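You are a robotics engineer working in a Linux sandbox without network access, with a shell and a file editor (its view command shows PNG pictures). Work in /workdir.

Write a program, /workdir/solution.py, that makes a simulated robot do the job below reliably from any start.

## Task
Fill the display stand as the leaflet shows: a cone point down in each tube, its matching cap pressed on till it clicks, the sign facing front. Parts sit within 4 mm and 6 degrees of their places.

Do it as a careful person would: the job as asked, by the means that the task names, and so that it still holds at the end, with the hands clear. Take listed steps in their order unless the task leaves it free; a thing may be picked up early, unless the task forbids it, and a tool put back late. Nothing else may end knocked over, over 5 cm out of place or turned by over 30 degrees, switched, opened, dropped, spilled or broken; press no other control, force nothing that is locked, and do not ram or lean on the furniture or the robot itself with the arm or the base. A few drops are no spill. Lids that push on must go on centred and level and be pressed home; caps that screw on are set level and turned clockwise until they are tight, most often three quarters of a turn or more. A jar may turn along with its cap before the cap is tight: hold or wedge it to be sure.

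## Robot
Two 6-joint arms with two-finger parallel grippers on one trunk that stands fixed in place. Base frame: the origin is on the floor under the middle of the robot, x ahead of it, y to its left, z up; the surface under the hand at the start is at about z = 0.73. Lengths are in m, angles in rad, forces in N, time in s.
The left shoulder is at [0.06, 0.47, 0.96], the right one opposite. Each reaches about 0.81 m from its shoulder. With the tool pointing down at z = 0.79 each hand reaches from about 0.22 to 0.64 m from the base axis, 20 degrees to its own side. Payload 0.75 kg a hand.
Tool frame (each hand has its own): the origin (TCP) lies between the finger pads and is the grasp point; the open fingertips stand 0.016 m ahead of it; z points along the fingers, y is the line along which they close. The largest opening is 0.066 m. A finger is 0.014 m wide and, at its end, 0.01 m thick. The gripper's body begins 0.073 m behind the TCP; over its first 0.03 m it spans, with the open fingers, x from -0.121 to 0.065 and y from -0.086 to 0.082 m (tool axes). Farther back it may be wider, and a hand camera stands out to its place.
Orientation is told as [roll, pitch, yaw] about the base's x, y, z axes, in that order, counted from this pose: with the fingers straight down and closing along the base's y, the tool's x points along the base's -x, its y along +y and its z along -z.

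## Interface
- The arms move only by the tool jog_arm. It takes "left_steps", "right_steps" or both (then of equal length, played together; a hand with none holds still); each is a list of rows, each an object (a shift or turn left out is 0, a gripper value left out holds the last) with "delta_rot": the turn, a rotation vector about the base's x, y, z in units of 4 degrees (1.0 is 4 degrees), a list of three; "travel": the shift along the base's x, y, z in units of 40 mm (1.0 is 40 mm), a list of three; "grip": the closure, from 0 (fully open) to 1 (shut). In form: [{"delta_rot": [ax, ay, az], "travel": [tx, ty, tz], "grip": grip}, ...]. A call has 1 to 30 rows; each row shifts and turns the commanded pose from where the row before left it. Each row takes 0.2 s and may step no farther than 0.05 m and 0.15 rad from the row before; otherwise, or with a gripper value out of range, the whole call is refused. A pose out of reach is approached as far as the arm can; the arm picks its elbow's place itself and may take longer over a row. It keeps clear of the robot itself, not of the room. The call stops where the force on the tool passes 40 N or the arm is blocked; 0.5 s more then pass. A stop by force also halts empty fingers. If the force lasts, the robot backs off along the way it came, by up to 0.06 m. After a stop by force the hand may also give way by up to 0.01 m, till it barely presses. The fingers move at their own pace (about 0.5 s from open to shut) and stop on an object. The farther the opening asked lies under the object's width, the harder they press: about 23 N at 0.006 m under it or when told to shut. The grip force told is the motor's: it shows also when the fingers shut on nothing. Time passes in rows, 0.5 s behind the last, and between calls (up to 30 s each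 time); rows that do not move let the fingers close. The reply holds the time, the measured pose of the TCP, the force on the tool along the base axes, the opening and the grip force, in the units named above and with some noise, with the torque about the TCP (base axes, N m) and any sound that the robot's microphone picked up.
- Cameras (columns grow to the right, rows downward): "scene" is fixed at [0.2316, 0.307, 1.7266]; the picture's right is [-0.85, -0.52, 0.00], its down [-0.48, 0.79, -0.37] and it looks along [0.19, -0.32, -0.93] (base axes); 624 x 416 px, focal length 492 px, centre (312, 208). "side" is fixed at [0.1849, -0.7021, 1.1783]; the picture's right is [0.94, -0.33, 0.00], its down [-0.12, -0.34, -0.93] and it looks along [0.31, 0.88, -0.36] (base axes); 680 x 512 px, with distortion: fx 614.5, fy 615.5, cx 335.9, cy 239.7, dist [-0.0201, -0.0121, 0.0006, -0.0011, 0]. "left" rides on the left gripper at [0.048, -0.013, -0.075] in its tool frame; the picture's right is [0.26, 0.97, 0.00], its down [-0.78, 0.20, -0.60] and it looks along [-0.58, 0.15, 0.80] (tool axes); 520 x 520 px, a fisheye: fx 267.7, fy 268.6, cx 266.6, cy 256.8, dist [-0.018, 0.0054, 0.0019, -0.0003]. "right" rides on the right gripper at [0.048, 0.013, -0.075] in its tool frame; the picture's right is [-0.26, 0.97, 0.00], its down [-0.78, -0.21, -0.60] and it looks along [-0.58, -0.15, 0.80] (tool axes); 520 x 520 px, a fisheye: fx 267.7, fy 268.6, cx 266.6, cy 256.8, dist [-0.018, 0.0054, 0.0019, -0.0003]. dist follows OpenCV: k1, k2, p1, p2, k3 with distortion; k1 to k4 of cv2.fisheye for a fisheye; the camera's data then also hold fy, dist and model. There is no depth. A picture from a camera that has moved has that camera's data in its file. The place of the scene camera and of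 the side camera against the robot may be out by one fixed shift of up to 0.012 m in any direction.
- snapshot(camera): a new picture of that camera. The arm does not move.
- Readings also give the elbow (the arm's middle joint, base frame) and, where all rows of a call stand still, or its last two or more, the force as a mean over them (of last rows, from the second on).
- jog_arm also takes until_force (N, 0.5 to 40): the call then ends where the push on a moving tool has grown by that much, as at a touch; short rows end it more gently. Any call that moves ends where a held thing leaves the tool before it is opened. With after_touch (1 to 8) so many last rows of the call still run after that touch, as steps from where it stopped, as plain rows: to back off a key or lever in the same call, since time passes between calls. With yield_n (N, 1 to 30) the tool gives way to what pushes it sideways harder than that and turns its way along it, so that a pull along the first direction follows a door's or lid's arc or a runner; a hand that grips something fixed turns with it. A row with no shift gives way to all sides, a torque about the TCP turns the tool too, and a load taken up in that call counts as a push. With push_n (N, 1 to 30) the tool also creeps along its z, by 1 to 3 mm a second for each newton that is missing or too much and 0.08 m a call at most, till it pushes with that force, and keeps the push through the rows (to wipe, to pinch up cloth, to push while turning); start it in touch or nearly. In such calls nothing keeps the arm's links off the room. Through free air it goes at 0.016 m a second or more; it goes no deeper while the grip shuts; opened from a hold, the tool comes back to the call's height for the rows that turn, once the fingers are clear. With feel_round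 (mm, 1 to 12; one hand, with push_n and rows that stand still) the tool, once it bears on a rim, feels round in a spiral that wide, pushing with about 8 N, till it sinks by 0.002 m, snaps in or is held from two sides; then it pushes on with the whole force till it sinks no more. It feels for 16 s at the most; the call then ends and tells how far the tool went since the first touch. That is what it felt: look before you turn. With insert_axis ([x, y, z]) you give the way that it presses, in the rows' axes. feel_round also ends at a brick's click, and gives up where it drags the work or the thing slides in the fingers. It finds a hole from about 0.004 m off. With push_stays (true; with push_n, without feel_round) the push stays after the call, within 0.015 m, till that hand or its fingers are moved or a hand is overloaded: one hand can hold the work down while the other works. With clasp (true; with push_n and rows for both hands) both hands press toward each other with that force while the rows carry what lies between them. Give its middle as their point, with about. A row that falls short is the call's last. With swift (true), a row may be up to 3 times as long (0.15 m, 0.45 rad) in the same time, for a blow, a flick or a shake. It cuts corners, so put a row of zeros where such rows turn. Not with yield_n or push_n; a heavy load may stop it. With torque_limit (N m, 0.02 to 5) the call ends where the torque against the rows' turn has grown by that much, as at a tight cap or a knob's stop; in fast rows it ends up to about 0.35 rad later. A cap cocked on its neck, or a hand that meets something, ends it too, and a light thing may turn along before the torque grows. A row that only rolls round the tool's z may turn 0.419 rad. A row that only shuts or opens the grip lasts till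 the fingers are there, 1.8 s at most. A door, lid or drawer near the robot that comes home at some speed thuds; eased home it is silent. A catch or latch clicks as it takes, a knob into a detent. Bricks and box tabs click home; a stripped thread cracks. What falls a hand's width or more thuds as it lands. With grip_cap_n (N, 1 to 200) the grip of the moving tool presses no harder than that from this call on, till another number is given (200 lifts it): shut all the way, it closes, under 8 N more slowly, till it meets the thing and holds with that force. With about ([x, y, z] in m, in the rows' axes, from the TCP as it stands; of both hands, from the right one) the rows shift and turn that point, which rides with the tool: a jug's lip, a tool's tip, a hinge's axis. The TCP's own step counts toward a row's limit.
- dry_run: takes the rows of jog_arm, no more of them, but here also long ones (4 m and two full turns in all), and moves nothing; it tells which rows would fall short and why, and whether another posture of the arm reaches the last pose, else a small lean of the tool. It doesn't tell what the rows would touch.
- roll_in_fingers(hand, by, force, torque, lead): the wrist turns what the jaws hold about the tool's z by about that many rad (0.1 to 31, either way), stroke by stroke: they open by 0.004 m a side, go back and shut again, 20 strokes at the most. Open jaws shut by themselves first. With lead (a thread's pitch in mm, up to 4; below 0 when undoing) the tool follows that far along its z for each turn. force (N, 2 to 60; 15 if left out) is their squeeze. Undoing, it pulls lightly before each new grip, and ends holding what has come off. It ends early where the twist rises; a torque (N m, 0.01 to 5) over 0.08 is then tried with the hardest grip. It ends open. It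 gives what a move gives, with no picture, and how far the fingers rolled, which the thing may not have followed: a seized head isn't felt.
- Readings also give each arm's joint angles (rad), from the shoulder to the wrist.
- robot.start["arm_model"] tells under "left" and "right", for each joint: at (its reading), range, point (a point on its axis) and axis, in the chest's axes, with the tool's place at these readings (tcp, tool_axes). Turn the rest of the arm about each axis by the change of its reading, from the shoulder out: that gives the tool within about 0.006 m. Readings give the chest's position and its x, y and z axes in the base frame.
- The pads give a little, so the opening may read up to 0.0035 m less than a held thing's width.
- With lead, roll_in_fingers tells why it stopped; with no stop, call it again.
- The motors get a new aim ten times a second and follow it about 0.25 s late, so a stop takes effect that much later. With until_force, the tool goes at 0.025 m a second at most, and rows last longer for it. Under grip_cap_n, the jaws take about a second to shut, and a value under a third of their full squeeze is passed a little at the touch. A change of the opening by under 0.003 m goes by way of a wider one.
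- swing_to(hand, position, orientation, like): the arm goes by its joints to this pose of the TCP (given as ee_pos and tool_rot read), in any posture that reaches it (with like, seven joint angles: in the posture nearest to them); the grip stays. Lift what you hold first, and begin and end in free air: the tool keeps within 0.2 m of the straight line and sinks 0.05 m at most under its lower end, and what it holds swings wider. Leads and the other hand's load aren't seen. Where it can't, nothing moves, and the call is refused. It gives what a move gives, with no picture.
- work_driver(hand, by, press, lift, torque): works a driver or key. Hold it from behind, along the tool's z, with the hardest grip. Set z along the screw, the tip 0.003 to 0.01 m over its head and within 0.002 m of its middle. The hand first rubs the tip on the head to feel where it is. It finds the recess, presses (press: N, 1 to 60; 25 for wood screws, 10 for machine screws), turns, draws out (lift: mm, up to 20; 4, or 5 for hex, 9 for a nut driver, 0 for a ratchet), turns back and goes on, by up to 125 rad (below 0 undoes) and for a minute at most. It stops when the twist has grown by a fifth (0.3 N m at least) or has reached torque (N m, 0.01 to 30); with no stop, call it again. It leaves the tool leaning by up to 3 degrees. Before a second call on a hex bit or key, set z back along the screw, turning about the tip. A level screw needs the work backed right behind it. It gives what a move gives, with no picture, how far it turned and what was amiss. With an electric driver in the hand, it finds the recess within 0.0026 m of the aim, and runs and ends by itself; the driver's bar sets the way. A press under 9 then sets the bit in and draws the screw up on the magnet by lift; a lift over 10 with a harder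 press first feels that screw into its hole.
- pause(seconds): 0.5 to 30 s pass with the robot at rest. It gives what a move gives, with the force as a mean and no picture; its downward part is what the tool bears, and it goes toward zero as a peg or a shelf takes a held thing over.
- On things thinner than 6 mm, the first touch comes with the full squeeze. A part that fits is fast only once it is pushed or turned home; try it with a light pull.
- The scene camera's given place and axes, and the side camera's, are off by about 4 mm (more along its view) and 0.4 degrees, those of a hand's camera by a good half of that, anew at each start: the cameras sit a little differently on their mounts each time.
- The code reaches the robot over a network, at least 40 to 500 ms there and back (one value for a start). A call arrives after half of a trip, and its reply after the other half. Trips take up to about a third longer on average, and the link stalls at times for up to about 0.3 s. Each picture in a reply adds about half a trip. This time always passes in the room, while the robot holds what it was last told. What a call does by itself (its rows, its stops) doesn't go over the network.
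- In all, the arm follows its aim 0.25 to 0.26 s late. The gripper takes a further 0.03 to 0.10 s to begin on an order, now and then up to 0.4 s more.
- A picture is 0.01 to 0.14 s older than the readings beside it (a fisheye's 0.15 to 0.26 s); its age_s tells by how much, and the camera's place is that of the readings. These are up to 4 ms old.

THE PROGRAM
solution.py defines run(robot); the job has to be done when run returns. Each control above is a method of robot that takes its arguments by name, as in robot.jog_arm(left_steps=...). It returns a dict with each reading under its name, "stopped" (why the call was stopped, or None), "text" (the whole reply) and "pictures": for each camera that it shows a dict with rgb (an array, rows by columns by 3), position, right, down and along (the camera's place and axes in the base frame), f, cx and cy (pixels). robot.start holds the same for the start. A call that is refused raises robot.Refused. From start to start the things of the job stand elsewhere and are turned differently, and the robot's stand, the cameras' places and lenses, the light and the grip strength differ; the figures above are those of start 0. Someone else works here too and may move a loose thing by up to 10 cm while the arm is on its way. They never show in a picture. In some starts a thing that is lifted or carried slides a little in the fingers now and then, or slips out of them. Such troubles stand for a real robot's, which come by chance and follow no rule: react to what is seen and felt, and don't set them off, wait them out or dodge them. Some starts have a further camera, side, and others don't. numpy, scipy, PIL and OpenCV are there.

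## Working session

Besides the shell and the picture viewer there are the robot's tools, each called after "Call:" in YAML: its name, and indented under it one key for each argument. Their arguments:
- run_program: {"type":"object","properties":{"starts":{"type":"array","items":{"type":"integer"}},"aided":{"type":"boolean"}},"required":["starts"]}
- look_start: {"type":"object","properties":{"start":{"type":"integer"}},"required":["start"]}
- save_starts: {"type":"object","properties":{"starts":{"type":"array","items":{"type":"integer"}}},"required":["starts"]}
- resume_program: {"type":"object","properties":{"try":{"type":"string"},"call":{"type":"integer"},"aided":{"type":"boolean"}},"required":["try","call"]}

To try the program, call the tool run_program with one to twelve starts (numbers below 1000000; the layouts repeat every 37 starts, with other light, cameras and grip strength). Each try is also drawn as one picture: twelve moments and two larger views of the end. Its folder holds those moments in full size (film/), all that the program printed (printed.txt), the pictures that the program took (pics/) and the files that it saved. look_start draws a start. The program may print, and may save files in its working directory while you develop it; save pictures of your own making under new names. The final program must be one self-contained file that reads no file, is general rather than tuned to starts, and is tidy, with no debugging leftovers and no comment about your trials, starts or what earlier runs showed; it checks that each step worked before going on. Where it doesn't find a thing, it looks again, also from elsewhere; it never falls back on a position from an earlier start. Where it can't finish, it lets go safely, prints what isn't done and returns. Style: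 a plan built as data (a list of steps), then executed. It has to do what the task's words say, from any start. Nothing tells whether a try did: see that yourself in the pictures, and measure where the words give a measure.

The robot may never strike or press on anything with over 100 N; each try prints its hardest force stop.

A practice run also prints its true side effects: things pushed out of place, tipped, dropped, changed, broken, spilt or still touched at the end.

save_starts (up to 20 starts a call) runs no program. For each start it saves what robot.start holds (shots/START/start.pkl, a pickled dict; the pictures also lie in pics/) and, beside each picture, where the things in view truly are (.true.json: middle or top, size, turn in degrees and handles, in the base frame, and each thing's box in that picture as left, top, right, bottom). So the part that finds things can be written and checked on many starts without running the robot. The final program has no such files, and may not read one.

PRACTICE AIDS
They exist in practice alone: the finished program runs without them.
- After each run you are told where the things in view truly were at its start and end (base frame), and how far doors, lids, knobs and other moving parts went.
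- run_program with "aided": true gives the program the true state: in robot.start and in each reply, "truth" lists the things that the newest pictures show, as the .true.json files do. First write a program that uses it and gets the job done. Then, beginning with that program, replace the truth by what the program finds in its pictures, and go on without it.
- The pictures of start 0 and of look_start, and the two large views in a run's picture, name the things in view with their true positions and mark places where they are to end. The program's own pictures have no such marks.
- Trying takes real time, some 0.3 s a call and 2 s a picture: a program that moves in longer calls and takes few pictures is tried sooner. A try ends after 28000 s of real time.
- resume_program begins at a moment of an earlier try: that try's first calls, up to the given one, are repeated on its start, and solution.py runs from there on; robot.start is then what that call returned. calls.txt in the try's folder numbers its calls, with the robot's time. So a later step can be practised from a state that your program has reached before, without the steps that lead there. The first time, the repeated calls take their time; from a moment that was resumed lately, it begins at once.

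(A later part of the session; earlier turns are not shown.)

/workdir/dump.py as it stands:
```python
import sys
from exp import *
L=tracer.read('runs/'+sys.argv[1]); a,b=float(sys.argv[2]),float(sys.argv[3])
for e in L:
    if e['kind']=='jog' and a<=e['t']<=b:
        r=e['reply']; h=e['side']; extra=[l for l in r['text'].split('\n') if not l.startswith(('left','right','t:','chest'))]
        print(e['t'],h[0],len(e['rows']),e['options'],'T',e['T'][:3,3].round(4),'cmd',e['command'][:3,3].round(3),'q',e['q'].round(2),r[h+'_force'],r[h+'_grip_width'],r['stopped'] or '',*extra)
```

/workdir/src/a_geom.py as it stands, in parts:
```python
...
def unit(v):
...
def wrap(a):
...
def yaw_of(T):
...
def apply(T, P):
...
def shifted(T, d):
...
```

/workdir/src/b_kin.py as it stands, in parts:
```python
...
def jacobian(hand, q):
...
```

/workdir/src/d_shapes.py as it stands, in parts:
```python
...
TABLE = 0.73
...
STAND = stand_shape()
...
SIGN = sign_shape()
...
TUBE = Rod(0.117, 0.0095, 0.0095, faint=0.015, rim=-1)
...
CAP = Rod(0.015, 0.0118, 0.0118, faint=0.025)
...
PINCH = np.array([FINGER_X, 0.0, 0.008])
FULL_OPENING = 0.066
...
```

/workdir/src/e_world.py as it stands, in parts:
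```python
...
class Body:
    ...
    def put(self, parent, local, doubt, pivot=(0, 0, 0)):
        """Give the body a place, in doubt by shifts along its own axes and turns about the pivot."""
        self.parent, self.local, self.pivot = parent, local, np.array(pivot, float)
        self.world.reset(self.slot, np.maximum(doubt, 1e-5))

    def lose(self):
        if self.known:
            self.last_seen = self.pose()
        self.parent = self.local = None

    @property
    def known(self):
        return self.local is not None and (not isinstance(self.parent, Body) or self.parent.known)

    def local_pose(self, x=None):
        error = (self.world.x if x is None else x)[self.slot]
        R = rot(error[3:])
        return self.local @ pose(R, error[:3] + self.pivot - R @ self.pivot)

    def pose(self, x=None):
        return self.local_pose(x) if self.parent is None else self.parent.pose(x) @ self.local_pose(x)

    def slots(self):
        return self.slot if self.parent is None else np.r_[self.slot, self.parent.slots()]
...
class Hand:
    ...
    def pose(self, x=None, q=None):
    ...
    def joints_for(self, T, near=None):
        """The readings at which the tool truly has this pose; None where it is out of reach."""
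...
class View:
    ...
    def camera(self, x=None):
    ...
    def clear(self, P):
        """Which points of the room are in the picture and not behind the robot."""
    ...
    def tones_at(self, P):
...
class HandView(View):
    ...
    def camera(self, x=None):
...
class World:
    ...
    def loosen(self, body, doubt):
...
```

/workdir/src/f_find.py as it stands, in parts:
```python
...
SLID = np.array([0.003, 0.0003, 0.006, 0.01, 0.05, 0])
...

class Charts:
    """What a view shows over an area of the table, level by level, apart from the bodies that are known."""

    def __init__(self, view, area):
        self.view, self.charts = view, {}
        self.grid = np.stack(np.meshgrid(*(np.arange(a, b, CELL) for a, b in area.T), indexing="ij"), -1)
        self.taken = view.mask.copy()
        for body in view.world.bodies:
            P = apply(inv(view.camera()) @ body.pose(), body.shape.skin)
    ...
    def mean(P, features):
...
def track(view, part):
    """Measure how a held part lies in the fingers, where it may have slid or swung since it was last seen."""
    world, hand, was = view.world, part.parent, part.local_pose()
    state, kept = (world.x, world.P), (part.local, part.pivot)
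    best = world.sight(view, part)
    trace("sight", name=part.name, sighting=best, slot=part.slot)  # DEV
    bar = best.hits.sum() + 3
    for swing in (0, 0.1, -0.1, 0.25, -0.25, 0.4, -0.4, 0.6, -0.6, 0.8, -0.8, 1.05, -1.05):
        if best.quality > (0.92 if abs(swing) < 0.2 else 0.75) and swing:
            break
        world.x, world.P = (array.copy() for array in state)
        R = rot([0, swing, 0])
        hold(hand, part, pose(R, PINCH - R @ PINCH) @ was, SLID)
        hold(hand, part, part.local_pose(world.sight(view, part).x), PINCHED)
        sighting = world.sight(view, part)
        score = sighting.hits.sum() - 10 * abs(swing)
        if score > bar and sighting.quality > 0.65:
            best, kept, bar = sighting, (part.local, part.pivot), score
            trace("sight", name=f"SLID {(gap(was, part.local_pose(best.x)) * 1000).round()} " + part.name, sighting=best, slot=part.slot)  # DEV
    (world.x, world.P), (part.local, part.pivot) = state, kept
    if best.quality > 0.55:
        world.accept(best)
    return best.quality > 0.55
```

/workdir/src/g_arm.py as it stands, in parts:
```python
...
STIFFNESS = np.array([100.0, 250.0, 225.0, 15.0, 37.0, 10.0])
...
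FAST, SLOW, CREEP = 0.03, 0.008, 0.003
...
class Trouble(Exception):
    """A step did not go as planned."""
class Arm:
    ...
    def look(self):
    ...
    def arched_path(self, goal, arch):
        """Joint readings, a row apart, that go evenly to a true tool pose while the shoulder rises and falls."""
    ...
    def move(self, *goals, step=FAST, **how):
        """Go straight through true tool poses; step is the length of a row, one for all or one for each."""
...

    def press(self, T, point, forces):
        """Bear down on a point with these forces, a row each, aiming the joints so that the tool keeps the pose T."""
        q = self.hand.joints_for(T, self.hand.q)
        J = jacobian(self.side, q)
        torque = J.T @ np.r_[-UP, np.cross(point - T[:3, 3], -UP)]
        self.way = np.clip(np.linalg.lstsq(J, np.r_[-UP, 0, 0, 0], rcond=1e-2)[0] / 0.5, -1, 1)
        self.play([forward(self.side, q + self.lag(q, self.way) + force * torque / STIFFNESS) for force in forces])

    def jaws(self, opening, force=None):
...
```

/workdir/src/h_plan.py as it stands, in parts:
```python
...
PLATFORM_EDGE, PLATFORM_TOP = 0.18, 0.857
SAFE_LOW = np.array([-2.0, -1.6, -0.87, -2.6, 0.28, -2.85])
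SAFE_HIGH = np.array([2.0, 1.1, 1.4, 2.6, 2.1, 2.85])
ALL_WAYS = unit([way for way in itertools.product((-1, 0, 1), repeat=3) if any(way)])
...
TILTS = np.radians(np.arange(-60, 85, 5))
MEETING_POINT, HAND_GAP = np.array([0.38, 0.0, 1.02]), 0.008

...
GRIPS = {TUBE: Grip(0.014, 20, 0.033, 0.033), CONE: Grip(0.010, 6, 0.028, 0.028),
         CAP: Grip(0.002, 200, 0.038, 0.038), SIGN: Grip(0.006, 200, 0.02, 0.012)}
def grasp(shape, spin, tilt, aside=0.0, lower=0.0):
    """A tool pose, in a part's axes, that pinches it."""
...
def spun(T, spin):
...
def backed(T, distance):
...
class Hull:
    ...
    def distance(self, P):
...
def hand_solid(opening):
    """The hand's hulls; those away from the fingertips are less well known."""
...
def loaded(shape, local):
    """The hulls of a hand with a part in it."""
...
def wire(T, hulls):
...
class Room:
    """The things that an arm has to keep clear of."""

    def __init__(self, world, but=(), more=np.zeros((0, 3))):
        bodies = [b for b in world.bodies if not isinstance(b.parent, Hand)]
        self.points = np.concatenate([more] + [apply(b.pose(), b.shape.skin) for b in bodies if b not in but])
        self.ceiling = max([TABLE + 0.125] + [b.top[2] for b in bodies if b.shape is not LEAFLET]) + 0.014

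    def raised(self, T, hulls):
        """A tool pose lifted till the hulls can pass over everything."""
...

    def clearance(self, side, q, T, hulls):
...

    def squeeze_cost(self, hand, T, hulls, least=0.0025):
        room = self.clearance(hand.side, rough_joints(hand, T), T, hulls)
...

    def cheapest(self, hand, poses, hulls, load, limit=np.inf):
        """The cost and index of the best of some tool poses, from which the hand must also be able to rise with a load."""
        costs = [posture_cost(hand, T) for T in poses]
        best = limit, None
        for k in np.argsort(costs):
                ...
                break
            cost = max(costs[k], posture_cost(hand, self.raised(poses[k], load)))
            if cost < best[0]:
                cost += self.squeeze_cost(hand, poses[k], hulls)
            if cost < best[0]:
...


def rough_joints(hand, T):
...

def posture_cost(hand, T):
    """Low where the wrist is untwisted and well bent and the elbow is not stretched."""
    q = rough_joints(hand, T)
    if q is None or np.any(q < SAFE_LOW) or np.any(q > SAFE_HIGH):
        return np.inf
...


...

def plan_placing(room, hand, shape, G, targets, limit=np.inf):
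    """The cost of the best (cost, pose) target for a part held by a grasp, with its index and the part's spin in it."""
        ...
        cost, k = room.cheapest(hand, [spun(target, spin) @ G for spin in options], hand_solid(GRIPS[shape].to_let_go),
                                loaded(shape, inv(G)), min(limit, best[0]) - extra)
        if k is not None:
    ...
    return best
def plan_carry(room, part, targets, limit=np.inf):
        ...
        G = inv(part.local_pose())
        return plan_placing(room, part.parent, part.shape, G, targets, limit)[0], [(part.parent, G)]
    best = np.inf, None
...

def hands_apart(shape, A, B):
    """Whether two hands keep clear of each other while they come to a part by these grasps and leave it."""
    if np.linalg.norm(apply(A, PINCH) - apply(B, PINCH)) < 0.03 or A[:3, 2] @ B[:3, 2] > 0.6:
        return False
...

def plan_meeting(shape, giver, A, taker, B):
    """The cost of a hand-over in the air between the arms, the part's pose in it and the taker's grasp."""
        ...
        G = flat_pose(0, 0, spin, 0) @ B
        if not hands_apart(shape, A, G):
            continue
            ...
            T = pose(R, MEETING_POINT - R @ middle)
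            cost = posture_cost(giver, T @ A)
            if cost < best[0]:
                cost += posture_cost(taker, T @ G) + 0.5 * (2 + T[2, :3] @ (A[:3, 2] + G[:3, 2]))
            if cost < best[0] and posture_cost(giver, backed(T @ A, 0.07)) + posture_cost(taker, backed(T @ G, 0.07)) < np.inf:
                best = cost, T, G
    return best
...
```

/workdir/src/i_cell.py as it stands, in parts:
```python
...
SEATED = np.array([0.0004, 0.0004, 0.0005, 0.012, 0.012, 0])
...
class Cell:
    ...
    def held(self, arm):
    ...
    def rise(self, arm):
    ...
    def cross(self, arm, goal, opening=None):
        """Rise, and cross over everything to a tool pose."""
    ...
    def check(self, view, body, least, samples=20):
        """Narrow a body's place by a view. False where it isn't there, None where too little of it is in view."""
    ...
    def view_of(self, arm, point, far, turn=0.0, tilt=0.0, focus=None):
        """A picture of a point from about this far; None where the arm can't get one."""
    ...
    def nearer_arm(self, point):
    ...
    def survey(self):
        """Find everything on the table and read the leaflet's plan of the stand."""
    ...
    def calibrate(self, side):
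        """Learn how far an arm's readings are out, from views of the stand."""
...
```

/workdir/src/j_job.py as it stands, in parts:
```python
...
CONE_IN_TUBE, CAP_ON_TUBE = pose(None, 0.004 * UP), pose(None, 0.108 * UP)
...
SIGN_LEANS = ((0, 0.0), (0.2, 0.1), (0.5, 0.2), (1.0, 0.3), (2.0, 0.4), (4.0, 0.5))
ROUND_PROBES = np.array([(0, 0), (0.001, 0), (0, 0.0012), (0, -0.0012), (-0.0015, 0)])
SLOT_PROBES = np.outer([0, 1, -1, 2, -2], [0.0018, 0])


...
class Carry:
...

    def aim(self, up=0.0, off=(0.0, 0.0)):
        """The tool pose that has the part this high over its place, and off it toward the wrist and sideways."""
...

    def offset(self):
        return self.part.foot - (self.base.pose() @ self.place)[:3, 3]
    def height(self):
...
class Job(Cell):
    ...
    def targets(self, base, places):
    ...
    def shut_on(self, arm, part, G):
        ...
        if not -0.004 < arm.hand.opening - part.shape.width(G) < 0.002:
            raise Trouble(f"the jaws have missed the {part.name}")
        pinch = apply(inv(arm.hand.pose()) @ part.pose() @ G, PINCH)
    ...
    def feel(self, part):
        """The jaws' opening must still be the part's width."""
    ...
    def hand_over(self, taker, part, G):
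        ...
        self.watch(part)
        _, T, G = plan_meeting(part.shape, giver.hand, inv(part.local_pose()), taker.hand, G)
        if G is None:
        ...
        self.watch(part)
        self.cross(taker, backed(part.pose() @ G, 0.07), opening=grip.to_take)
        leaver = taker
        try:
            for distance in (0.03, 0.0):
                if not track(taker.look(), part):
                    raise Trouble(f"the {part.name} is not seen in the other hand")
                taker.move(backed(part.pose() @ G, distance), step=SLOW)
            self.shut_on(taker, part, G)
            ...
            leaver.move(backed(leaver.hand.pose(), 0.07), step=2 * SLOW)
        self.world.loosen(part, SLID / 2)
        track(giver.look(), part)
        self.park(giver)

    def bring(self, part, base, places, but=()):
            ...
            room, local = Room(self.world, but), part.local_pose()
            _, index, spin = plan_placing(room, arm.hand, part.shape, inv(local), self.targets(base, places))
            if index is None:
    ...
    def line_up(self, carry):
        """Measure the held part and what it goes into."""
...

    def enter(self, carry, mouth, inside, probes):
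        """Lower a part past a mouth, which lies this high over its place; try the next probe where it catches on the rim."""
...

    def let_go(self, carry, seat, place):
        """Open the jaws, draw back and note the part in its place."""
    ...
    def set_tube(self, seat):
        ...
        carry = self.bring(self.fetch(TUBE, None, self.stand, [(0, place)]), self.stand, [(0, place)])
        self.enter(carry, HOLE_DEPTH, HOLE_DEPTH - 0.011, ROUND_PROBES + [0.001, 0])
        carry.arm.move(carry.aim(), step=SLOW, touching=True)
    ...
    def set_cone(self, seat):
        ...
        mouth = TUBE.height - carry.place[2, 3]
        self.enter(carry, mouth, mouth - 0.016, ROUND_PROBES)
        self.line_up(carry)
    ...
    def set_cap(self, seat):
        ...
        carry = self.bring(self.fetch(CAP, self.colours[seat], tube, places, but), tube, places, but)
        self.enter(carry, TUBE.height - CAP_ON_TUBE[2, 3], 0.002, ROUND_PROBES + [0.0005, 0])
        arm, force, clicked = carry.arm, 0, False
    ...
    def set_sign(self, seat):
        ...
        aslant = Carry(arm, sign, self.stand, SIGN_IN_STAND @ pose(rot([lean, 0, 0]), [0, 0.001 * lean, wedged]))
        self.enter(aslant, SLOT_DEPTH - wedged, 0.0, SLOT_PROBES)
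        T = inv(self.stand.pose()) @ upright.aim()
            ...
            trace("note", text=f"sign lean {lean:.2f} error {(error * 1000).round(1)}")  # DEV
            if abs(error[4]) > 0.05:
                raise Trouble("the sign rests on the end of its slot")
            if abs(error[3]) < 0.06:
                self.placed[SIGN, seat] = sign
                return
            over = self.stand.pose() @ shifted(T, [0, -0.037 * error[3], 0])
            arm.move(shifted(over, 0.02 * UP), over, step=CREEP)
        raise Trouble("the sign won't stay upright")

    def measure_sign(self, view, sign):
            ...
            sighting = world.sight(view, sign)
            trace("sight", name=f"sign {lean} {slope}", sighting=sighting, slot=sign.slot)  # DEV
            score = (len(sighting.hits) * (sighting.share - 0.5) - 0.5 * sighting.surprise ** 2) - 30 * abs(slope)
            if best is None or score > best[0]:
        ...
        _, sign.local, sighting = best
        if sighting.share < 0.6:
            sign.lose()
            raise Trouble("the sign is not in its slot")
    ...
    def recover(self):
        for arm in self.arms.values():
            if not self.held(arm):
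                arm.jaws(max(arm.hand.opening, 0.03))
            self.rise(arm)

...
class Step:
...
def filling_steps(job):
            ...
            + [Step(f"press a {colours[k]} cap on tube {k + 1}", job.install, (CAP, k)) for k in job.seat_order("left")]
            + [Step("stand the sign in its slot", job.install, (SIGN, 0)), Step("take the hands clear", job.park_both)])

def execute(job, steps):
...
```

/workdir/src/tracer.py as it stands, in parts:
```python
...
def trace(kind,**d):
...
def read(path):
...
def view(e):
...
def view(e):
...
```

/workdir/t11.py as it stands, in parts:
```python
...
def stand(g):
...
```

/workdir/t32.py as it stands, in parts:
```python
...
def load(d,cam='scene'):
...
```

```bash
cd /workdir && sed -n "/== lean 0.30/,/== lean 0.10/p" runs/017_start10/log.txt | grep "move r\|look\|entered" | head -40; python dump.py 017_start10 88 133 | cut -c1-220; python show.py '017_start10' "[9,10,11,12,13,14]" "cols=3,box=(150,60,410,320),scale=2,over=['sign','stand']"
```

```text
   move r t70 miss 1.3 -0.9 -1.8 w20.0
  look 7 right
   move r t73 miss -0.8 -0.5 -1.0 w20.0
  look 8 right
   move r t77 miss 0.4 -1.8 0.2 w20.0
   move r t78 miss 0.9 -0.6 0.2 w20.0
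   move r t83 miss -1.3 -0.0 -0.3 w1.6
   move r t87 miss 0.3 -0.8 1.3 w1.6
  look 9 right
   move r t91 miss 1.9 -1.2 -0.4 w1.6
  look 10 right
   move r t95 miss -0.1 1.2 6.0 T w1.6
sign entered [0.2 1.4 6.3] mouth 5.8 inside 0.0 (t95)
   move r t97 miss 0.9 0.6 0.7 w1.6
  look 11 right
   move r t101 miss -0.6 2.8 6.5 T w1.6
sign entered [-0.3  3.3  6.9] mouth 5.8 inside 0.0 (t101)
   move r t103 miss 0.1 1.1 0.6 w1.6
  look 12 right
   move r t107 miss 2.1 2.0 7.0 T w1.6
sign entered [2.6 2.3 7.5] mouth 5.8 inside 0.0 (t107)
   move r t109 miss -1.9 0.5 -0.9 w1.6
  look 13 right
   move r t113 miss -1.7 3.4 7.2 T w1.6
sign entered [-1.5  3.8  7.5] mouth 5.8 inside 0.0 (t113)
   move r t115 miss -1.2 -0.5 -2.0 w1.6
  look 14 right
   move r t119 miss 4.1 2.8 6.4 T w1.6
sign entered [4.8 3.2 7.1] mouth 5.8 inside 0.0 (t119)
   move r t123 miss -1.3 0.6 -1.0 w1.6
   move r t124 miss -1.4 0.1 -0.5 w1.6
  look 15 right
   move r t128 miss 0.6 -0.3 1.0 w1.6
  look 16 right
   move r t132 miss -0.4 -0.6 1.7 T w1.6
sign entered [-0.3 -0.8  1.6] mouth 5.8 inside 0.0 (t132)
   move r t136 miss -0.4 -0.7 0.6 w7.7
   move r t142 miss 0.2 2.2 1.7 w11.6
  look 17 right
   move r t146 miss -1.3 -0.0 -0.9 w11.6
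91.3 r 9 {} T [0.3253 0.0135 0.8004] cmd [0.328 0.013 0.799] q [ 1.14  0.67 -0.03 -0.42  0.55  1.55] [1.0, 3.4, 3.5] 0.0016 
95.1 r 9 {} T [0.3228 0.0158 0.7891] cmd [0.325 0.02  0.783] q [ 1.15  0.7  -0.03 -0.46  0.52  1.59] [-6.6, -13.7, 11.8] 0.0016 
96.8 r 4 {} T [0.3238 0.0152 0.8016] cmd [0.33  0.025 0.825] q [ 1.15  0.67 -0.03 -0.43  0.55  1.55] [-0.9, -1.1, -5.5] 0.0016 
101.0 r 11 {} T [0.3222 0.0174 0.7895] cmd [0.328 0.022 0.786] q [ 1.15  0.7  -0.03 -0.47  0.52  1.6 ] [-8.7, -17.2, 12.0] 0.0016 
102.7 r 4 {} T [0.3229 0.0158 0.8014] cmd [0.33  0.025 0.825] q [ 1.15  0.68 -0.03 -0.43  0.56  1.56] [0.1, 1.3, -5.8] 0.0016 
107.0 r 11 {} T [0.3248 0.0166 0.79  ] cmd [0.322 0.018 0.78 ] q [ 1.15  0.7  -0.03 -0.47  0.52  1.6 ] [1.5, 1.7, 12.8] 0.0016 
108.7 r 4 {} T [0.3208 0.0151 0.8   ] cmd [0.325 0.021 0.819] q [ 1.15  0.68 -0.03 -0.43  0.55  1.56] [4.6, 9.8, -4.7] 0.0016 
112.8 r 10 {} T [0.321  0.0179 0.7902] cmd [0.328 0.022 0.786] q [ 1.16  0.7  -0.03 -0.46  0.52  1.59] [-8.9, -14.0, 12.1] 0.0016 
114.6 r 4 {} T [0.3215 0.0141 0.7989] cmd [0.327 0.02  0.819] q [ 1.15  0.68 -0.03 -0.43  0.56  1.55] [3.3, 6.7, -5.9] 0.0016 
118.7 r 10 {} T [0.3269 0.0173 0.7894] cmd [0.323 0.018 0.781] q [ 1.15  0.71 -0.03 -0.47  0.52  1.59] [3.4, 4.2, 13.3] 0.0016 
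119.8 l 1 {} T [0.2461 0.4707 1.0294] cmd [0.253 0.471 1.034] q [-0.01 -0.57  0.62  0.02  1.49  0.01] [1.0, 0.7, -0.1] 0.066 
122.6 r 9 {} T [0.3255 0.0179 0.9113] cmd [0.329 0.023 0.937] q [ 1.15  0.5  -0.12 -0.33  0.8   1.41] [-1.0, -1.7, -6.3] 0.0016 
124.4 r 4 {} T [0.3217 0.0241 0.9118] cmd [0.324 0.029 0.916] q [ 1.16  0.52 -0.16 -0.3   0.83  1.4 ] [-4.5, -12.5, -1.8] 0.0016 
128.2 r 9 {} T [0.3235 0.0144 0.8019] cmd [0.327 0.015 0.8  ] q [ 1.15  0.67 -0.03 -0.42  0.55  1.55] [1.5, 4.6, 3.4] 0.0016 
131.9 r 8 {} T [0.3223 0.014  0.7847] cmd [0.324 0.018 0.782] q [ 1.15  0.71 -0.03 -0.45  0.52  1.58] [-2.3, -3.3, 5.3] 0.0016 
```

View /workdir/v/m.png

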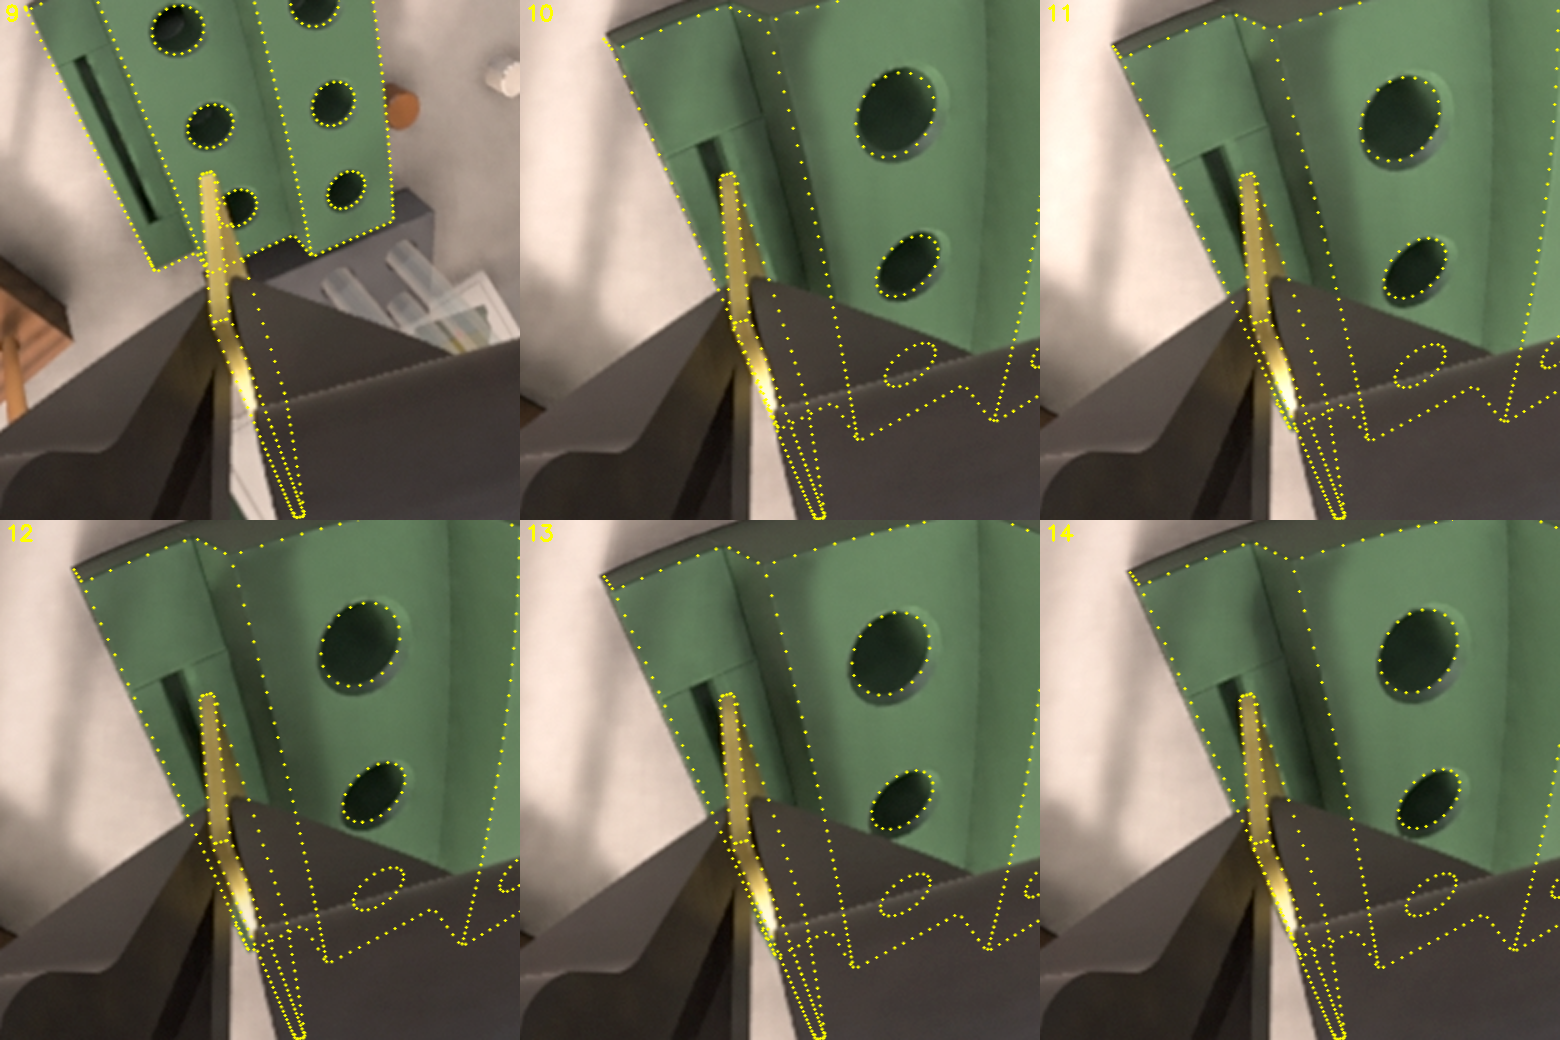

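```bash
cd /workdir && python show.py '017_start21' "[11,12,13,14,21,22]" "cols=3,box=(200,100,330,230),scale=4,over=['sign']"; python dump.py 017_start21 126 148 | cut -c1-220
```

```text
127.0 l 20 {} T [0.3753 0.0703 1.0901] cmd [0.374 0.056 1.113] q [-0.78  0.23 -0.34 -0.39  1.22  0.92] [-7.2, 7.9, -5.3] 0.0198 
130.7 l 8 {} T [0.3781 0.0486 1.0606] cmd [0.378 0.035 1.081] q [-0.82  0.32 -0.38 -0.33  1.2   0.88] [-7.8, 9.6, -5.2] 0.0198 
136.5 l 7 {} T [0.3789 0.0353 1.0318] cmd [0.379 0.022 1.049] q [-0.84  0.36 -0.35 -0.34  1.13  0.89] [1.2, -1.2, 3.8] 0.0198 
137.5 l 1 {'grip_cap_n': 200} T [0.3791 0.0354 1.0317] cmd [0.379 0.022 1.049] q [-0.84  0.36 -0.35 -0.34  1.12  0.89] [0.5, 0.8, 3.8] 0.0021 
138.9 r 1 {} T [ 0.3793 -0.046   1.0296] cmd [ 0.382 -0.051  1.048] q [ 0.82  0.32 -0.24  0.29  1.11  2.3 ] [0.9, 1.0, 0.9] 0.0197 
141.2 r 8 {} T [ 0.375  -0.0787  1.0908] cmd [ 0.376 -0.087  1.114] q [ 0.77  0.22 -0.31  0.28  1.27  2.31] [-1.3, -0.2, -6.0] 0.0197 
147.0 r 20 {} T [ 0.2502 -0.4698  1.0312] cmd [ 0.246 -0.475  1.035] q [-0.   -0.57  0.62 -0.02  1.52  0.01] [7.8, 0.5, 3.6] 0.0197 
```

View /workdir/v/m.png

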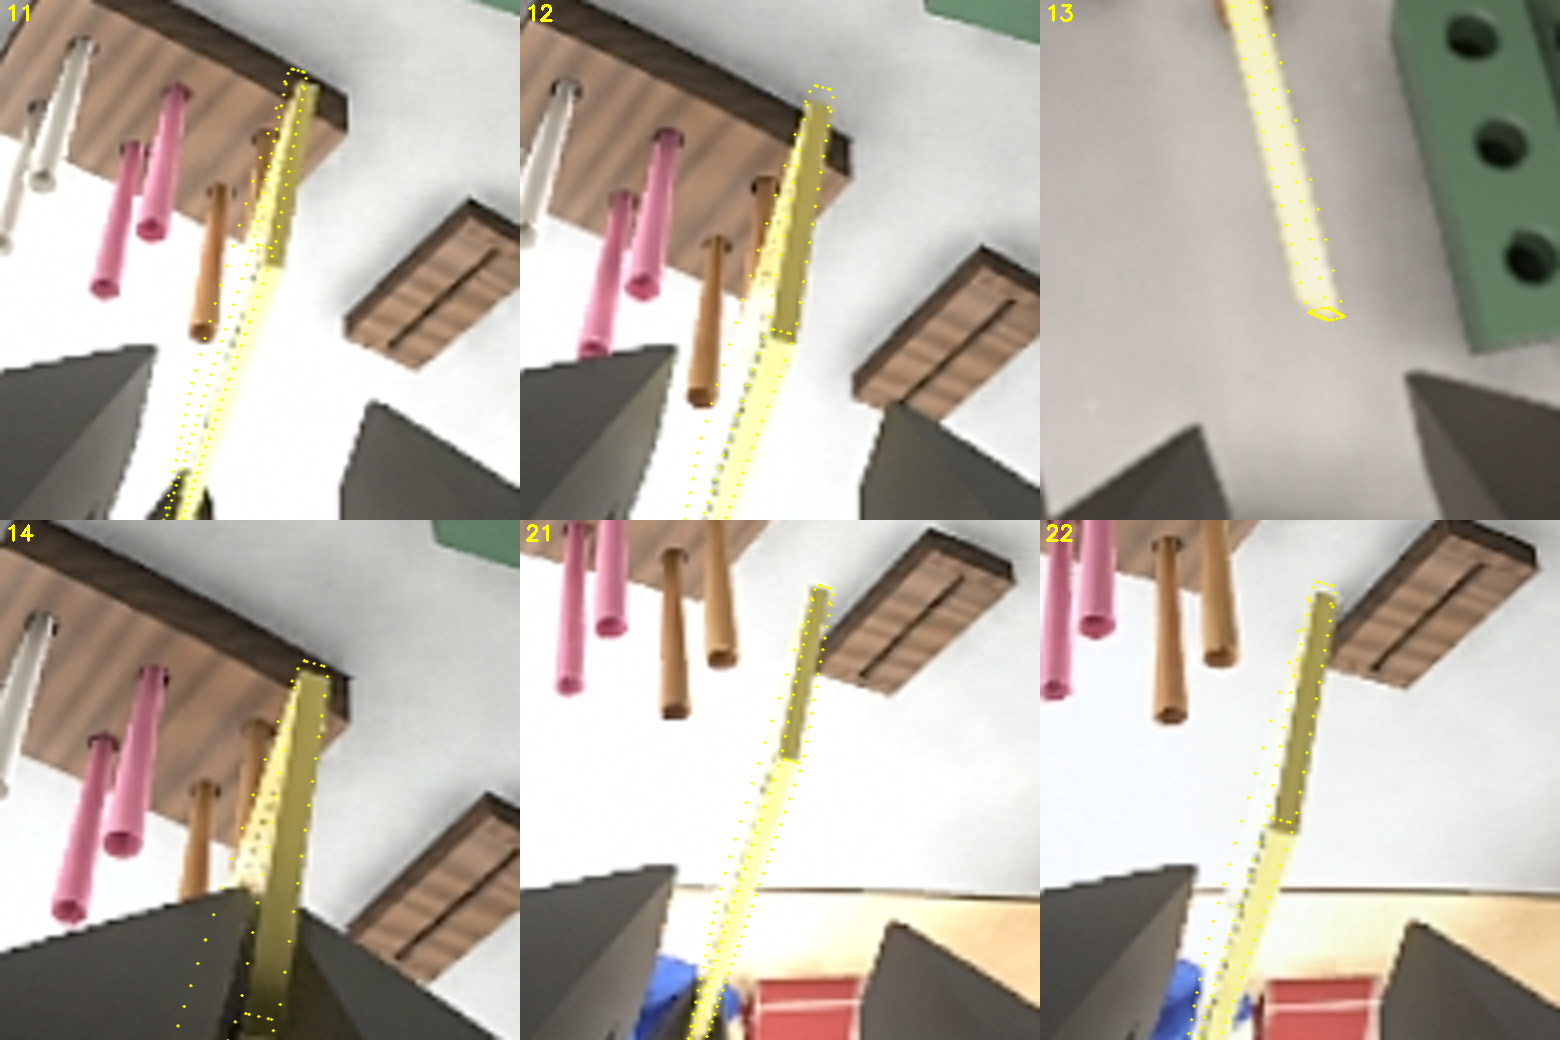

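```bash
cd /workdir && cat > t45.py <<'E'
from exp import *
import tracer,builtins
from j_job import *
builtins.trace=lambda *a,**k:None
Lg=[e for e in tracer.read('runs/017_start15') if e['kind'] in('look','room')]
W,V=tracer.view(Lg[10]); sign=W.things[-1]; R,L=W.hands['right'],W.hands['left']
arm=Arm.__new__(Arm); arm.hand=L; arm.side='left'
G=grasp(SIGN,np.pi,0,0)
goal=backed(sign.pose()@G,.07); print(goal.round(3), R.pose().round(3), L.joints_for(goal).round(2), L.q.round(2))
room=Room(W,more=wire(R.pose(),loaded(SIGN,sign.local_pose())))
for op in (.066,.02):
  hulls=hand_solid(op)
  for arch in (0,.14,.45):
    path=arm.arched_path(goal,arch); print(op,arch,[int(1000*room.clearance('left',q,L.pose(q=q),hulls)) for q in path])
E
python t45.py
```

```text
[[-0.048 -0.994  0.101  0.373]
 [-0.885 -0.004 -0.465  0.055]
 [ 0.463 -0.111 -0.879  1.078]
 [ 0.     0.     0.     1.   ]] [[ 0.058 -0.993  0.098  0.377]
 [-0.885 -0.005  0.465 -0.018]
 [-0.462 -0.114 -0.88   1.037]
 [ 0.     0.     0.     1.   ]] [-0.82  0.27 -0.34 -0.29  1.2  -2.3 ] [ 0.01 -0.57  0.61 -0.04  1.5   0.03]
0.066 0 [40, 40, 40, 40, 40, 40, 40, 40, 40, 40, 40, 40, 40, 40, 30, 8, -2, -4, -5, -5, -5]
0.066 0.14 [40, 40, 40, 40, 40, 40, 40, 40, 40, 40, 40, 40, 40, 40, 40, 15, 0, -3, -6, -5, -5]
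0.066 0.45 [40, 40, 40, 40, 40, 40, 40, 40, 40, 40, 40, 40, 40, 40, 40, 40, 40, 40, 40, 15, 0, -3, -6, -6, -5]
0.02 0 [40, 40, 40, 40, 40, 40, 40, 40, 40, 40, 40, 40, 40, 40, 30, 8, -2, -4, -5, -5, -5]
0.02 0.14 [40, 40, 40, 40, 40, 40, 40, 40, 40, 40, 40, 40, 40, 40, 40, 15, 0, -3, -6, -5, -5]
0.02 0.45 [40, 40, 40, 40, 40, 40, 40, 40, 40, 40, 40, 40, 40, 40, 40, 40, 40, 40, 40, 15, 0, -3, -6, -6, -5]
```

```bash
cd /workdir && python - <<'E'
s=open('src/g_arm.py').read()
s=s.replace('''    def press(self, T, point, forces):''','''    def give(self, point):
        """How far a point that rides with the tool goes aside for each length that a load lifts it."""
        J = jacobian(self.side, self.hand.q)
        J = J[:3] + np.cross(J[3:].T, point - self.hand.pose()[:3, 3]).T
        way = J @ (J[2] / STIFFNESS)
        return way * [1, 1, 0] / max(way[2], np.linalg.norm(way[:2]))

    def press(self, T, point, forces):''')
open('src/g_arm.py','w').write(s)

s=open('src/f_find.py').read()
s=s.replace("bar = best.hits.sum() + 3","bar = best.score + 3")
s=s.replace("score = sighting.hits.sum() - 10 * abs(swing)","score = sighting.score - 10 * abs(swing)")
open('src/f_find.py','w').write(s)
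s=open('src/e_world.py').read()
s=s.replace('''    @property
    def quality(self):''','''    @property
    def score(self):
        return len(self.hits) * (self.share - 0.6)

    @property
    def quality(self):''')
open('src/e_world.py','w').write(s)

s=open('src/h_plan.py').read()
s=s.replace('''    """The things that an arm has to keep clear of."""

''','''    """The things that an arm has to keep clear of."""

''')
s=s.replace('''    def cheapest(self, hand, poses, hulls, load, limit=np.inf):
        """The cost and index of the best of some tool poses, from which the hand must also be able to rise with a load."""
        costs = [posture_cost(hand, T) for T in poses]''','''    def cheapest(self, hand, poses, hulls, load, limit, margin=1.0):
        """The cost and index of the best of some tool poses, from which the hand must also be able to rise with a load."""
        costs = [posture_cost(hand, T, margin) for T in poses]''')
s=s.replace("posture_cost(hand, self.raised(poses[k], load)))","posture_cost(hand, self.raised(poses[k], load), margin))")
s=s.replace("cost += self.squeeze_cost(hand, poses[k], hulls)","cost += self.squeeze_cost(hand, poses[k], hulls, least=0.003 * margin)")
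s=s.replace("hulls, least=0.0025):","hulls, least):")
s=s.replace('''def posture_cost(hand, T):
    """Low where the wrist is untwisted and well bent and the elbow is not stretched."""
    q = rough_joints(hand, T)
    if q is None or np.any(q < SAFE_LOW) or np.any(q > SAFE_HIGH):''','''def posture_cost(hand, T, margin=1.0):
    """Low where the wrist is untwisted and well bent and the elbow is not stretched; plans keep a margin to spare."""
    q = rough_joints(hand, T)
    if q is None or np.any(q < SAFE_LOW + margin * SPARE) or np.any(q > SAFE_HIGH - margin * SPARE):''')
s=s.replace('''SAFE_LOW = np.array([-2.0, -1.6, -0.87, -2.6, 0.28, -2.85])
SAFE_HIGH = np.array([2.0, 1.1, 1.4, 2.6, 2.1, 2.85])''','''SAFE_LOW = np.array([-2.0, -1.7, -1.05, -2.7, 0.2, -2.98])
SAFE_HIGH = np.array([2.0, 1.17, 1.48, 2.7, 2.16, 2.98])
SPARE = np.array([0.0, 0.06, 0.16, 0.1, 0.08, 0.12])''')
s=s.replace("def plan_placing(room, hand, shape, G, targets, limit=np.inf):","def plan_placing(room, hand, shape, G, targets, limit=np.inf, margin=1.0):")
s=s.replace("min(limit, best[0]) - extra)","min(limit, best[0]) - extra, margin)")
s=s.replace("part.shape, G, targets, limit)[0], [(part.parent, G)]","part.shape, G, targets, limit, margin=0.0)[0], [(part.parent, G)]")
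a=s.index("def hands_apart"); b=s.index("def plan_meeting")
s=s[:a]+'''def approach(hand, T):
    """The poses by which a hand comes to T in a hand-over; the first gives its camera a view from aside."""
    return [T @ pose(None, [0, SIDE[hand.side] * aside, -back]) for aside, back in ((0.05, 0.07), (0, 0.035), (0, 0))]


def hands_apart(shape, A, taker, B):
    """Whether two hands keep clear of each other while one comes to a part by the grasp B and the other leaves A."""
    if np.linalg.norm(apply(A, PINCH) - apply(B, PINCH)) < 0.03 or A[:3, 2] @ B[:3, 2] > 0.6:
        return False
    hulls = hand_solid(GRIPS[shape].to_take)
    for first, second in [(A, T) for T in approach(taker, B)[::-1]] + [(backed(A, back), B) for back in (0.035, 0.07)]:
        edges = wire(inv(first) @ second, hulls)
        if any(hull.distance(edges) < HAND_GAP for hull in hulls):
            return False
    return True


'''+s[b:]
s=s.replace("def plan_meeting(shape, giver, A, taker, B):","def plan_meeting(shape, giver, A, taker, B, margin=1.0):")
s=s.replace("hands_apart(shape, A, G):","hands_apart(shape, A, taker, G, margin):")
s=s.replace("def hands_apart(shape, A, taker, B):","def hands_apart(shape, A, taker, B, margin):")
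s=s.replace("hull.distance(edges) < HAND_GAP for","hull.distance(edges) < 0.005 + 0.004 * margin for")
s=s.replace("MEETING_POINT, HAND_GAP = np.array([0.38, 0.0, 1.02]), 0.008","MEETING_POINT = np.array([0.38, 0.0, 1.02])")
s=s.replace("< 0.03 or A[:3, 2] @ B[:3, 2] > 0.6:","< 0.03 or A[:3, 2] @ B[:3, 2] > 0.65 - 0.05 * margin:")
s=s.replace("cost = posture_cost(giver, T @ A)","cost = posture_cost(giver, T @ A, margin)")
s=s.replace("posture_cost(taker, T @ G) + 0.5","posture_cost(taker, T @ G, margin) + 0.5")
s=s.replace('''            if cost < best[0] and posture_cost(giver, backed(T @ A, 0.07)) + posture_cost(taker, backed(T @ G, 0.07)) < np.inf:
                best = cost, T, G''','''            if cost < best[0] and (posture_cost(giver, backed(T @ A, 0.07), margin)
                                   + posture_cost(taker, approach(taker, T @ G)[0], margin) < np.inf):
                best = cost, T, G''')
open('src/h_plan.py','w').write(s)

s=open('src/j_job.py').read()
s=s.replace('''ROUND_PROBES = np.array([(0, 0), (0.001, 0), (0, 0.0012), (0, -0.0012), (-0.0015, 0)])
SLOT_PROBES = np.outer([0, 1, -1, 2, -2], [0.0018, 0])
''','')
a=s.index("    def aim(self"); b=s.index("    def offset")
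s=s[:a]+'''    def aim(self, up=0.0, aside=0.0):
        """The tool pose that has the part this high over its place."""
        return shifted(self.base.pose() @ self.place @ inv(self.part.local_pose()), up * UP + aside)

    def probes(self, lead):
        """Where to try a part at a mouth. A load pushes the hand aside, so it begins on the side that leads it in."""
        give = self.arm.give(self.part.foot)
        if self.part.shape is SIGN:
            along, across = self.base.pose()[:3, :2].T
            first = -lead * (give @ across) * across
            steps = [(0, 0), (0, -1), (1, 0), (-1, 0), (0, 1), (2, 0), (-2, 0)]
            return [first + 0.0018 * a * along + 0.001 * b * np.sign(give @ across) * across for a, b in steps]
        along = unit(give)
        steps = [(0, 0), (-1, 0), (0, 1), (0, -1), (1.5, 0)]
        return [-lead * give + 0.001 * (a * along + b * np.cross(UP, along)) for a, b in steps]

'''+s[b:]
a=s.index("    def enter(self"); b=s.index("    def let_go")
s=s[:a]+'''    def enter(self, carry, mouth, inside, lead):
        """Lower a part past a mouth, which lies this high over its place; try beside it where it catches on the rim."""
        arm = carry.arm
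        for aside in carry.probes(lead):
            arm.move(carry.aim(mouth + 0.012, aside))
            self.line_up(carry)
            arm.move(carry.aim(mouth + 0.004, aside), carry.aim(mouth - 0.002, aside), carry.aim(inside), step=CREEP, touching=True)
            trace("note", text=f"{carry.part.name} entered {(carry.offset() * 1000).round(1)} mouth {mouth * 1000:.1f} inside {inside * 1000:.1f} aside {(aside * 1000).round(1)}")  # DEV
            self.feel(carry.part)
            if carry.height() < (mouth + inside) / 2:
                return
        raise Trouble(f"the {carry.part.name} catches on the rim")

'''+s[b:]
s=s.replace("ROUND_PROBES + [0.001, 0])","lead=0.0015)").replace("mouth - 0.016, ROUND_PROBES)","mouth - 0.016, lead=0.0)").replace("ROUND_PROBES + [0.0005, 0])","lead=0.001)").replace("0.0, SLOT_PROBES)","0.0, lead=0.002)")
s=s.replace('''            raise Trouble(f"the jaws have missed the {part.name}")''','''            arm.jaws(GRIPS[part.shape].to_take)
            raise Trouble(f"the jaws have missed the {part.name}")''')
s=s.replace("inv(part.local_pose()), taker.hand, G)","inv(part.local_pose()), taker.hand, G, margin=0.0)")
s=s.replace('''        self.cross(taker, backed(part.pose() @ G, 0.07), opening=grip.to_take)
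''','''        self.cross(taker, approach(taker.hand, part.pose() @ G)[0], opening=FULL_OPENING)
''')
s=s.replace('''            for distance in (0.03, 0.0):''','''            for stage in (1, 2):''')
s=s.replace("taker.move(backed(part.pose() @ G, distance), step=SLOW)","taker.move(approach(taker.hand, part.pose() @ G)[stage], step=SLOW, opening=grip.to_take)")
s=s.replace('''        self.world.loosen(part, SLID / 2)
        track(giver.look(), part)
''','')
s=s.replace("inv(local), self.targets(base, places))","inv(local), self.targets(base, places), margin=0.0)")
s=s.replace('''            if abs(error[4]) > 0.05:
                raise Trouble("the sign rests on the end of its slot")
            if abs(error[3]) < 0.06:
                self.placed[SIGN, seat] = sign
                return
            over = self.stand.pose() @ shifted(T, [0, -0.037 * error[3], 0])
            arm.move(shifted(over, 0.02 * UP), over, step=CREEP)
        raise Trouble("the sign won't stay upright")''','''            if np.abs(error[3:5]).max() < 0.06:
                self.placed[SIGN, seat] = sign
                return
            over = self.stand.pose() @ shifted(T, [0, -0.037 * error[3], 0])
            arm.move(shifted(over, 0.02 * UP), over, step=CREEP)
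            if abs(error[4]) > 0.06:
                arm.jaws(0, force=3)
                arm.move(self.stand.pose() @ shifted(T, [0.005 * np.sign(error[4]), 0, 0]), step=CREEP / 2, touching=True)
        raise Trouble("the sign won't stand upright")''')
s=s.replace("score = (len(sighting.hits) * (sighting.share - 0.5) - 0.5 * sighting.surprise ** 2) - 30 * abs(slope)","score = sighting.score - 0.5 * sighting.surprise ** 2 - 30 * abs(slope)")
s=s.replace('''            trace("sight", name=f"sign {lean} {slope}", sighting=sighting, slot=sign.slot)  # DEV
''','')
s=s.replace('''        if sighting.share < 0.6:
            sign.lose()''','''        trace("sight", name="sign in slot", sighting=sighting, slot=sign.slot)  # DEV
        if sighting.share < 0.6:
            sign.lose()''')
s=s.replace('''        for arm in self.arms.values():
            if not self.held(arm):
                arm.jaws(max(arm.hand.opening, 0.03))
            self.rise(arm)''','''        for arm in self.arms.values():
            self.rise(arm)''')
s=s.replace('''+ [Step("stand the sign in its slot", job.install, (SIGN, 0)), Step(''','''+ [Step("tell the sign's front", job.read_sign), Step("stand the sign in its slot", job.install, (SIGN, 0)), Step(''')
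open('src/j_job.py','w').write(s)

s=open('src/i_cell.py').read()
s+='''
    def read_sign(self):
        """Turn the sign's own axes so that its printed face is the front (-y)."""
        sign, prints = self.parts[-1], {}
        arm = self.nearer_arm(sign.foot)
        toward = sign.foot - SHOULDER[arm.side]
        turn = wrap(2 * (yaw_of(sign.pose()) + np.pi / 2 - np.arctan2(toward[1], toward[0]))) / 2
        for more, tilt in ((0, 0.6), (-np.pi * np.sign(turn), 0.0)):
            view = self.view_of(arm, sign.top, 0.1, turn + more, tilt, focus=self.holder)
            if view and self.check(view, sign, 0.55):
                side = np.sign(apply(inv(sign.pose()), view.camera()[:3, 3])[1])
                prints[side] = print_share(view, sign, side)
                trace("note", text=f"print {side} {prints[side]:.3f}")  # DEV
                if prints[side] > 0.05:
                    break
        if not prints:
            raise Trouble("the sign's faces can't be seen")
        if prints.get(1, 0.02) > prints.get(-1, 0.02):
            sign.put(sign.parent, spun(sign.local_pose(), np.pi), SEATED)
'''
open('src/i_cell.py','w').write(s)
s=open('src/f_find.py').read()
s=s.replace('''class Charts:''','''def print_share(view, sign, side):
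    """The share of one of the sign's faces that is darker than what lies round it."""
    x, z = np.meshgrid(np.arange(-0.038, 0.0385, 0.0005), np.arange(0.012, 0.0385, 0.0005))
    P = apply(sign.pose(), np.dstack([x, np.full_like(x, side * 0.0015), z]))
    light = view.tones_at(P).mean(-1)
    return float(np.mean((cv2.morphologyEx(light, cv2.MORPH_CLOSE, np.ones((15, 15))) - light > 0.1) & view.clear(P)))


class Charts:''')
open('src/f_find.py','w').write(s)
E
cat > e1.py <<'E'
def run(robot):
    job=Job(robot); job.survey(); job.calibrate('right'); job.calibrate('left')
    S=job.stand
    ghosts=[]
    import h_plan
    init=Room.__init__
    def ghost(self,world,but=(),more=np.zeros((0,3))):
        pts=[apply(S.pose()@pose(None,p)@T,sh.skin) for p in STAND.seats for T,sh in ((np.eye(4),TUBE),(CAP_ON_TUBE,CAP))]
        init(self,world,but,np.concatenate([more]+pts)); self.ceiling=TABLE+.165
    Room.__init__=ghost
    for p in job.parts[:-1]: p.lose()
    execute(job,[Step('read',job.read_sign),Step('sign',job.install,(SIGN,0)),Step('park',job.park_both)])
E
cat devsol.py e1.py > solution.py; python -c "import solution"; time python t40.py "[0,1,5,11,13,14,15,18,19,20,21,36]"
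```

```text
 0 -172 direct inf X L | relay 5.5 r t55 x38 s-1 > l t0 x-38 s-1 L18 8s
 1  172 direct inf X L | relay 5.7 r t55 x38 s-1 > l t0 x-38 s-1 L18 9s
 5 -171 direct inf X L | relay 5.8 r t55 x38 s-1 > l t0 x-38 s-1 L18 10s
11  -89 direct 5.4 r t50 x38 s-1 L6 | relay 7.0 r t-10 x38 s1 > l t50 x-38 s1 L6 10s
13 -178 direct inf X L | relay inf X L 9s
14   50 direct inf X L | relay 6.9 r t0 x-38 s-1 > l t55 x38 s-1 > r t40 x-38 s1 L12 8s
15  163 direct inf X L | relay 5.4 r t70 x-38 s1 > l t5 x38 s-1 L18 9s
18  -10 direct 5.1 r t5 x0 s1 L18 | relay 8.3 r t35 x-38 s1 > l t70 x38 s-1 > r t5 x0 s-1 L18 9s
19   23 direct 3.8 r t5 x-38 s1 L24 | relay 6.5 r t5 x-38 s-1 > l t60 x38 s-1 > r t15 x-38 s1 L18 11s
20   42 direct inf X L | relay 7.2 r t15 x-38 s-1 > l t70 x38 s-1 > r t25 x-38 s1 L18 5s
21   89 direct inf X L | relay inf X L 6s
36   35 direct inf X L | relay 7.0 r t15 x-38 s-1 > l t70 x38 s-1 > r t25 x-38 s1 L18 8s
real	0m56.357s
user	1m43.284s
sys	0m0.459s
```

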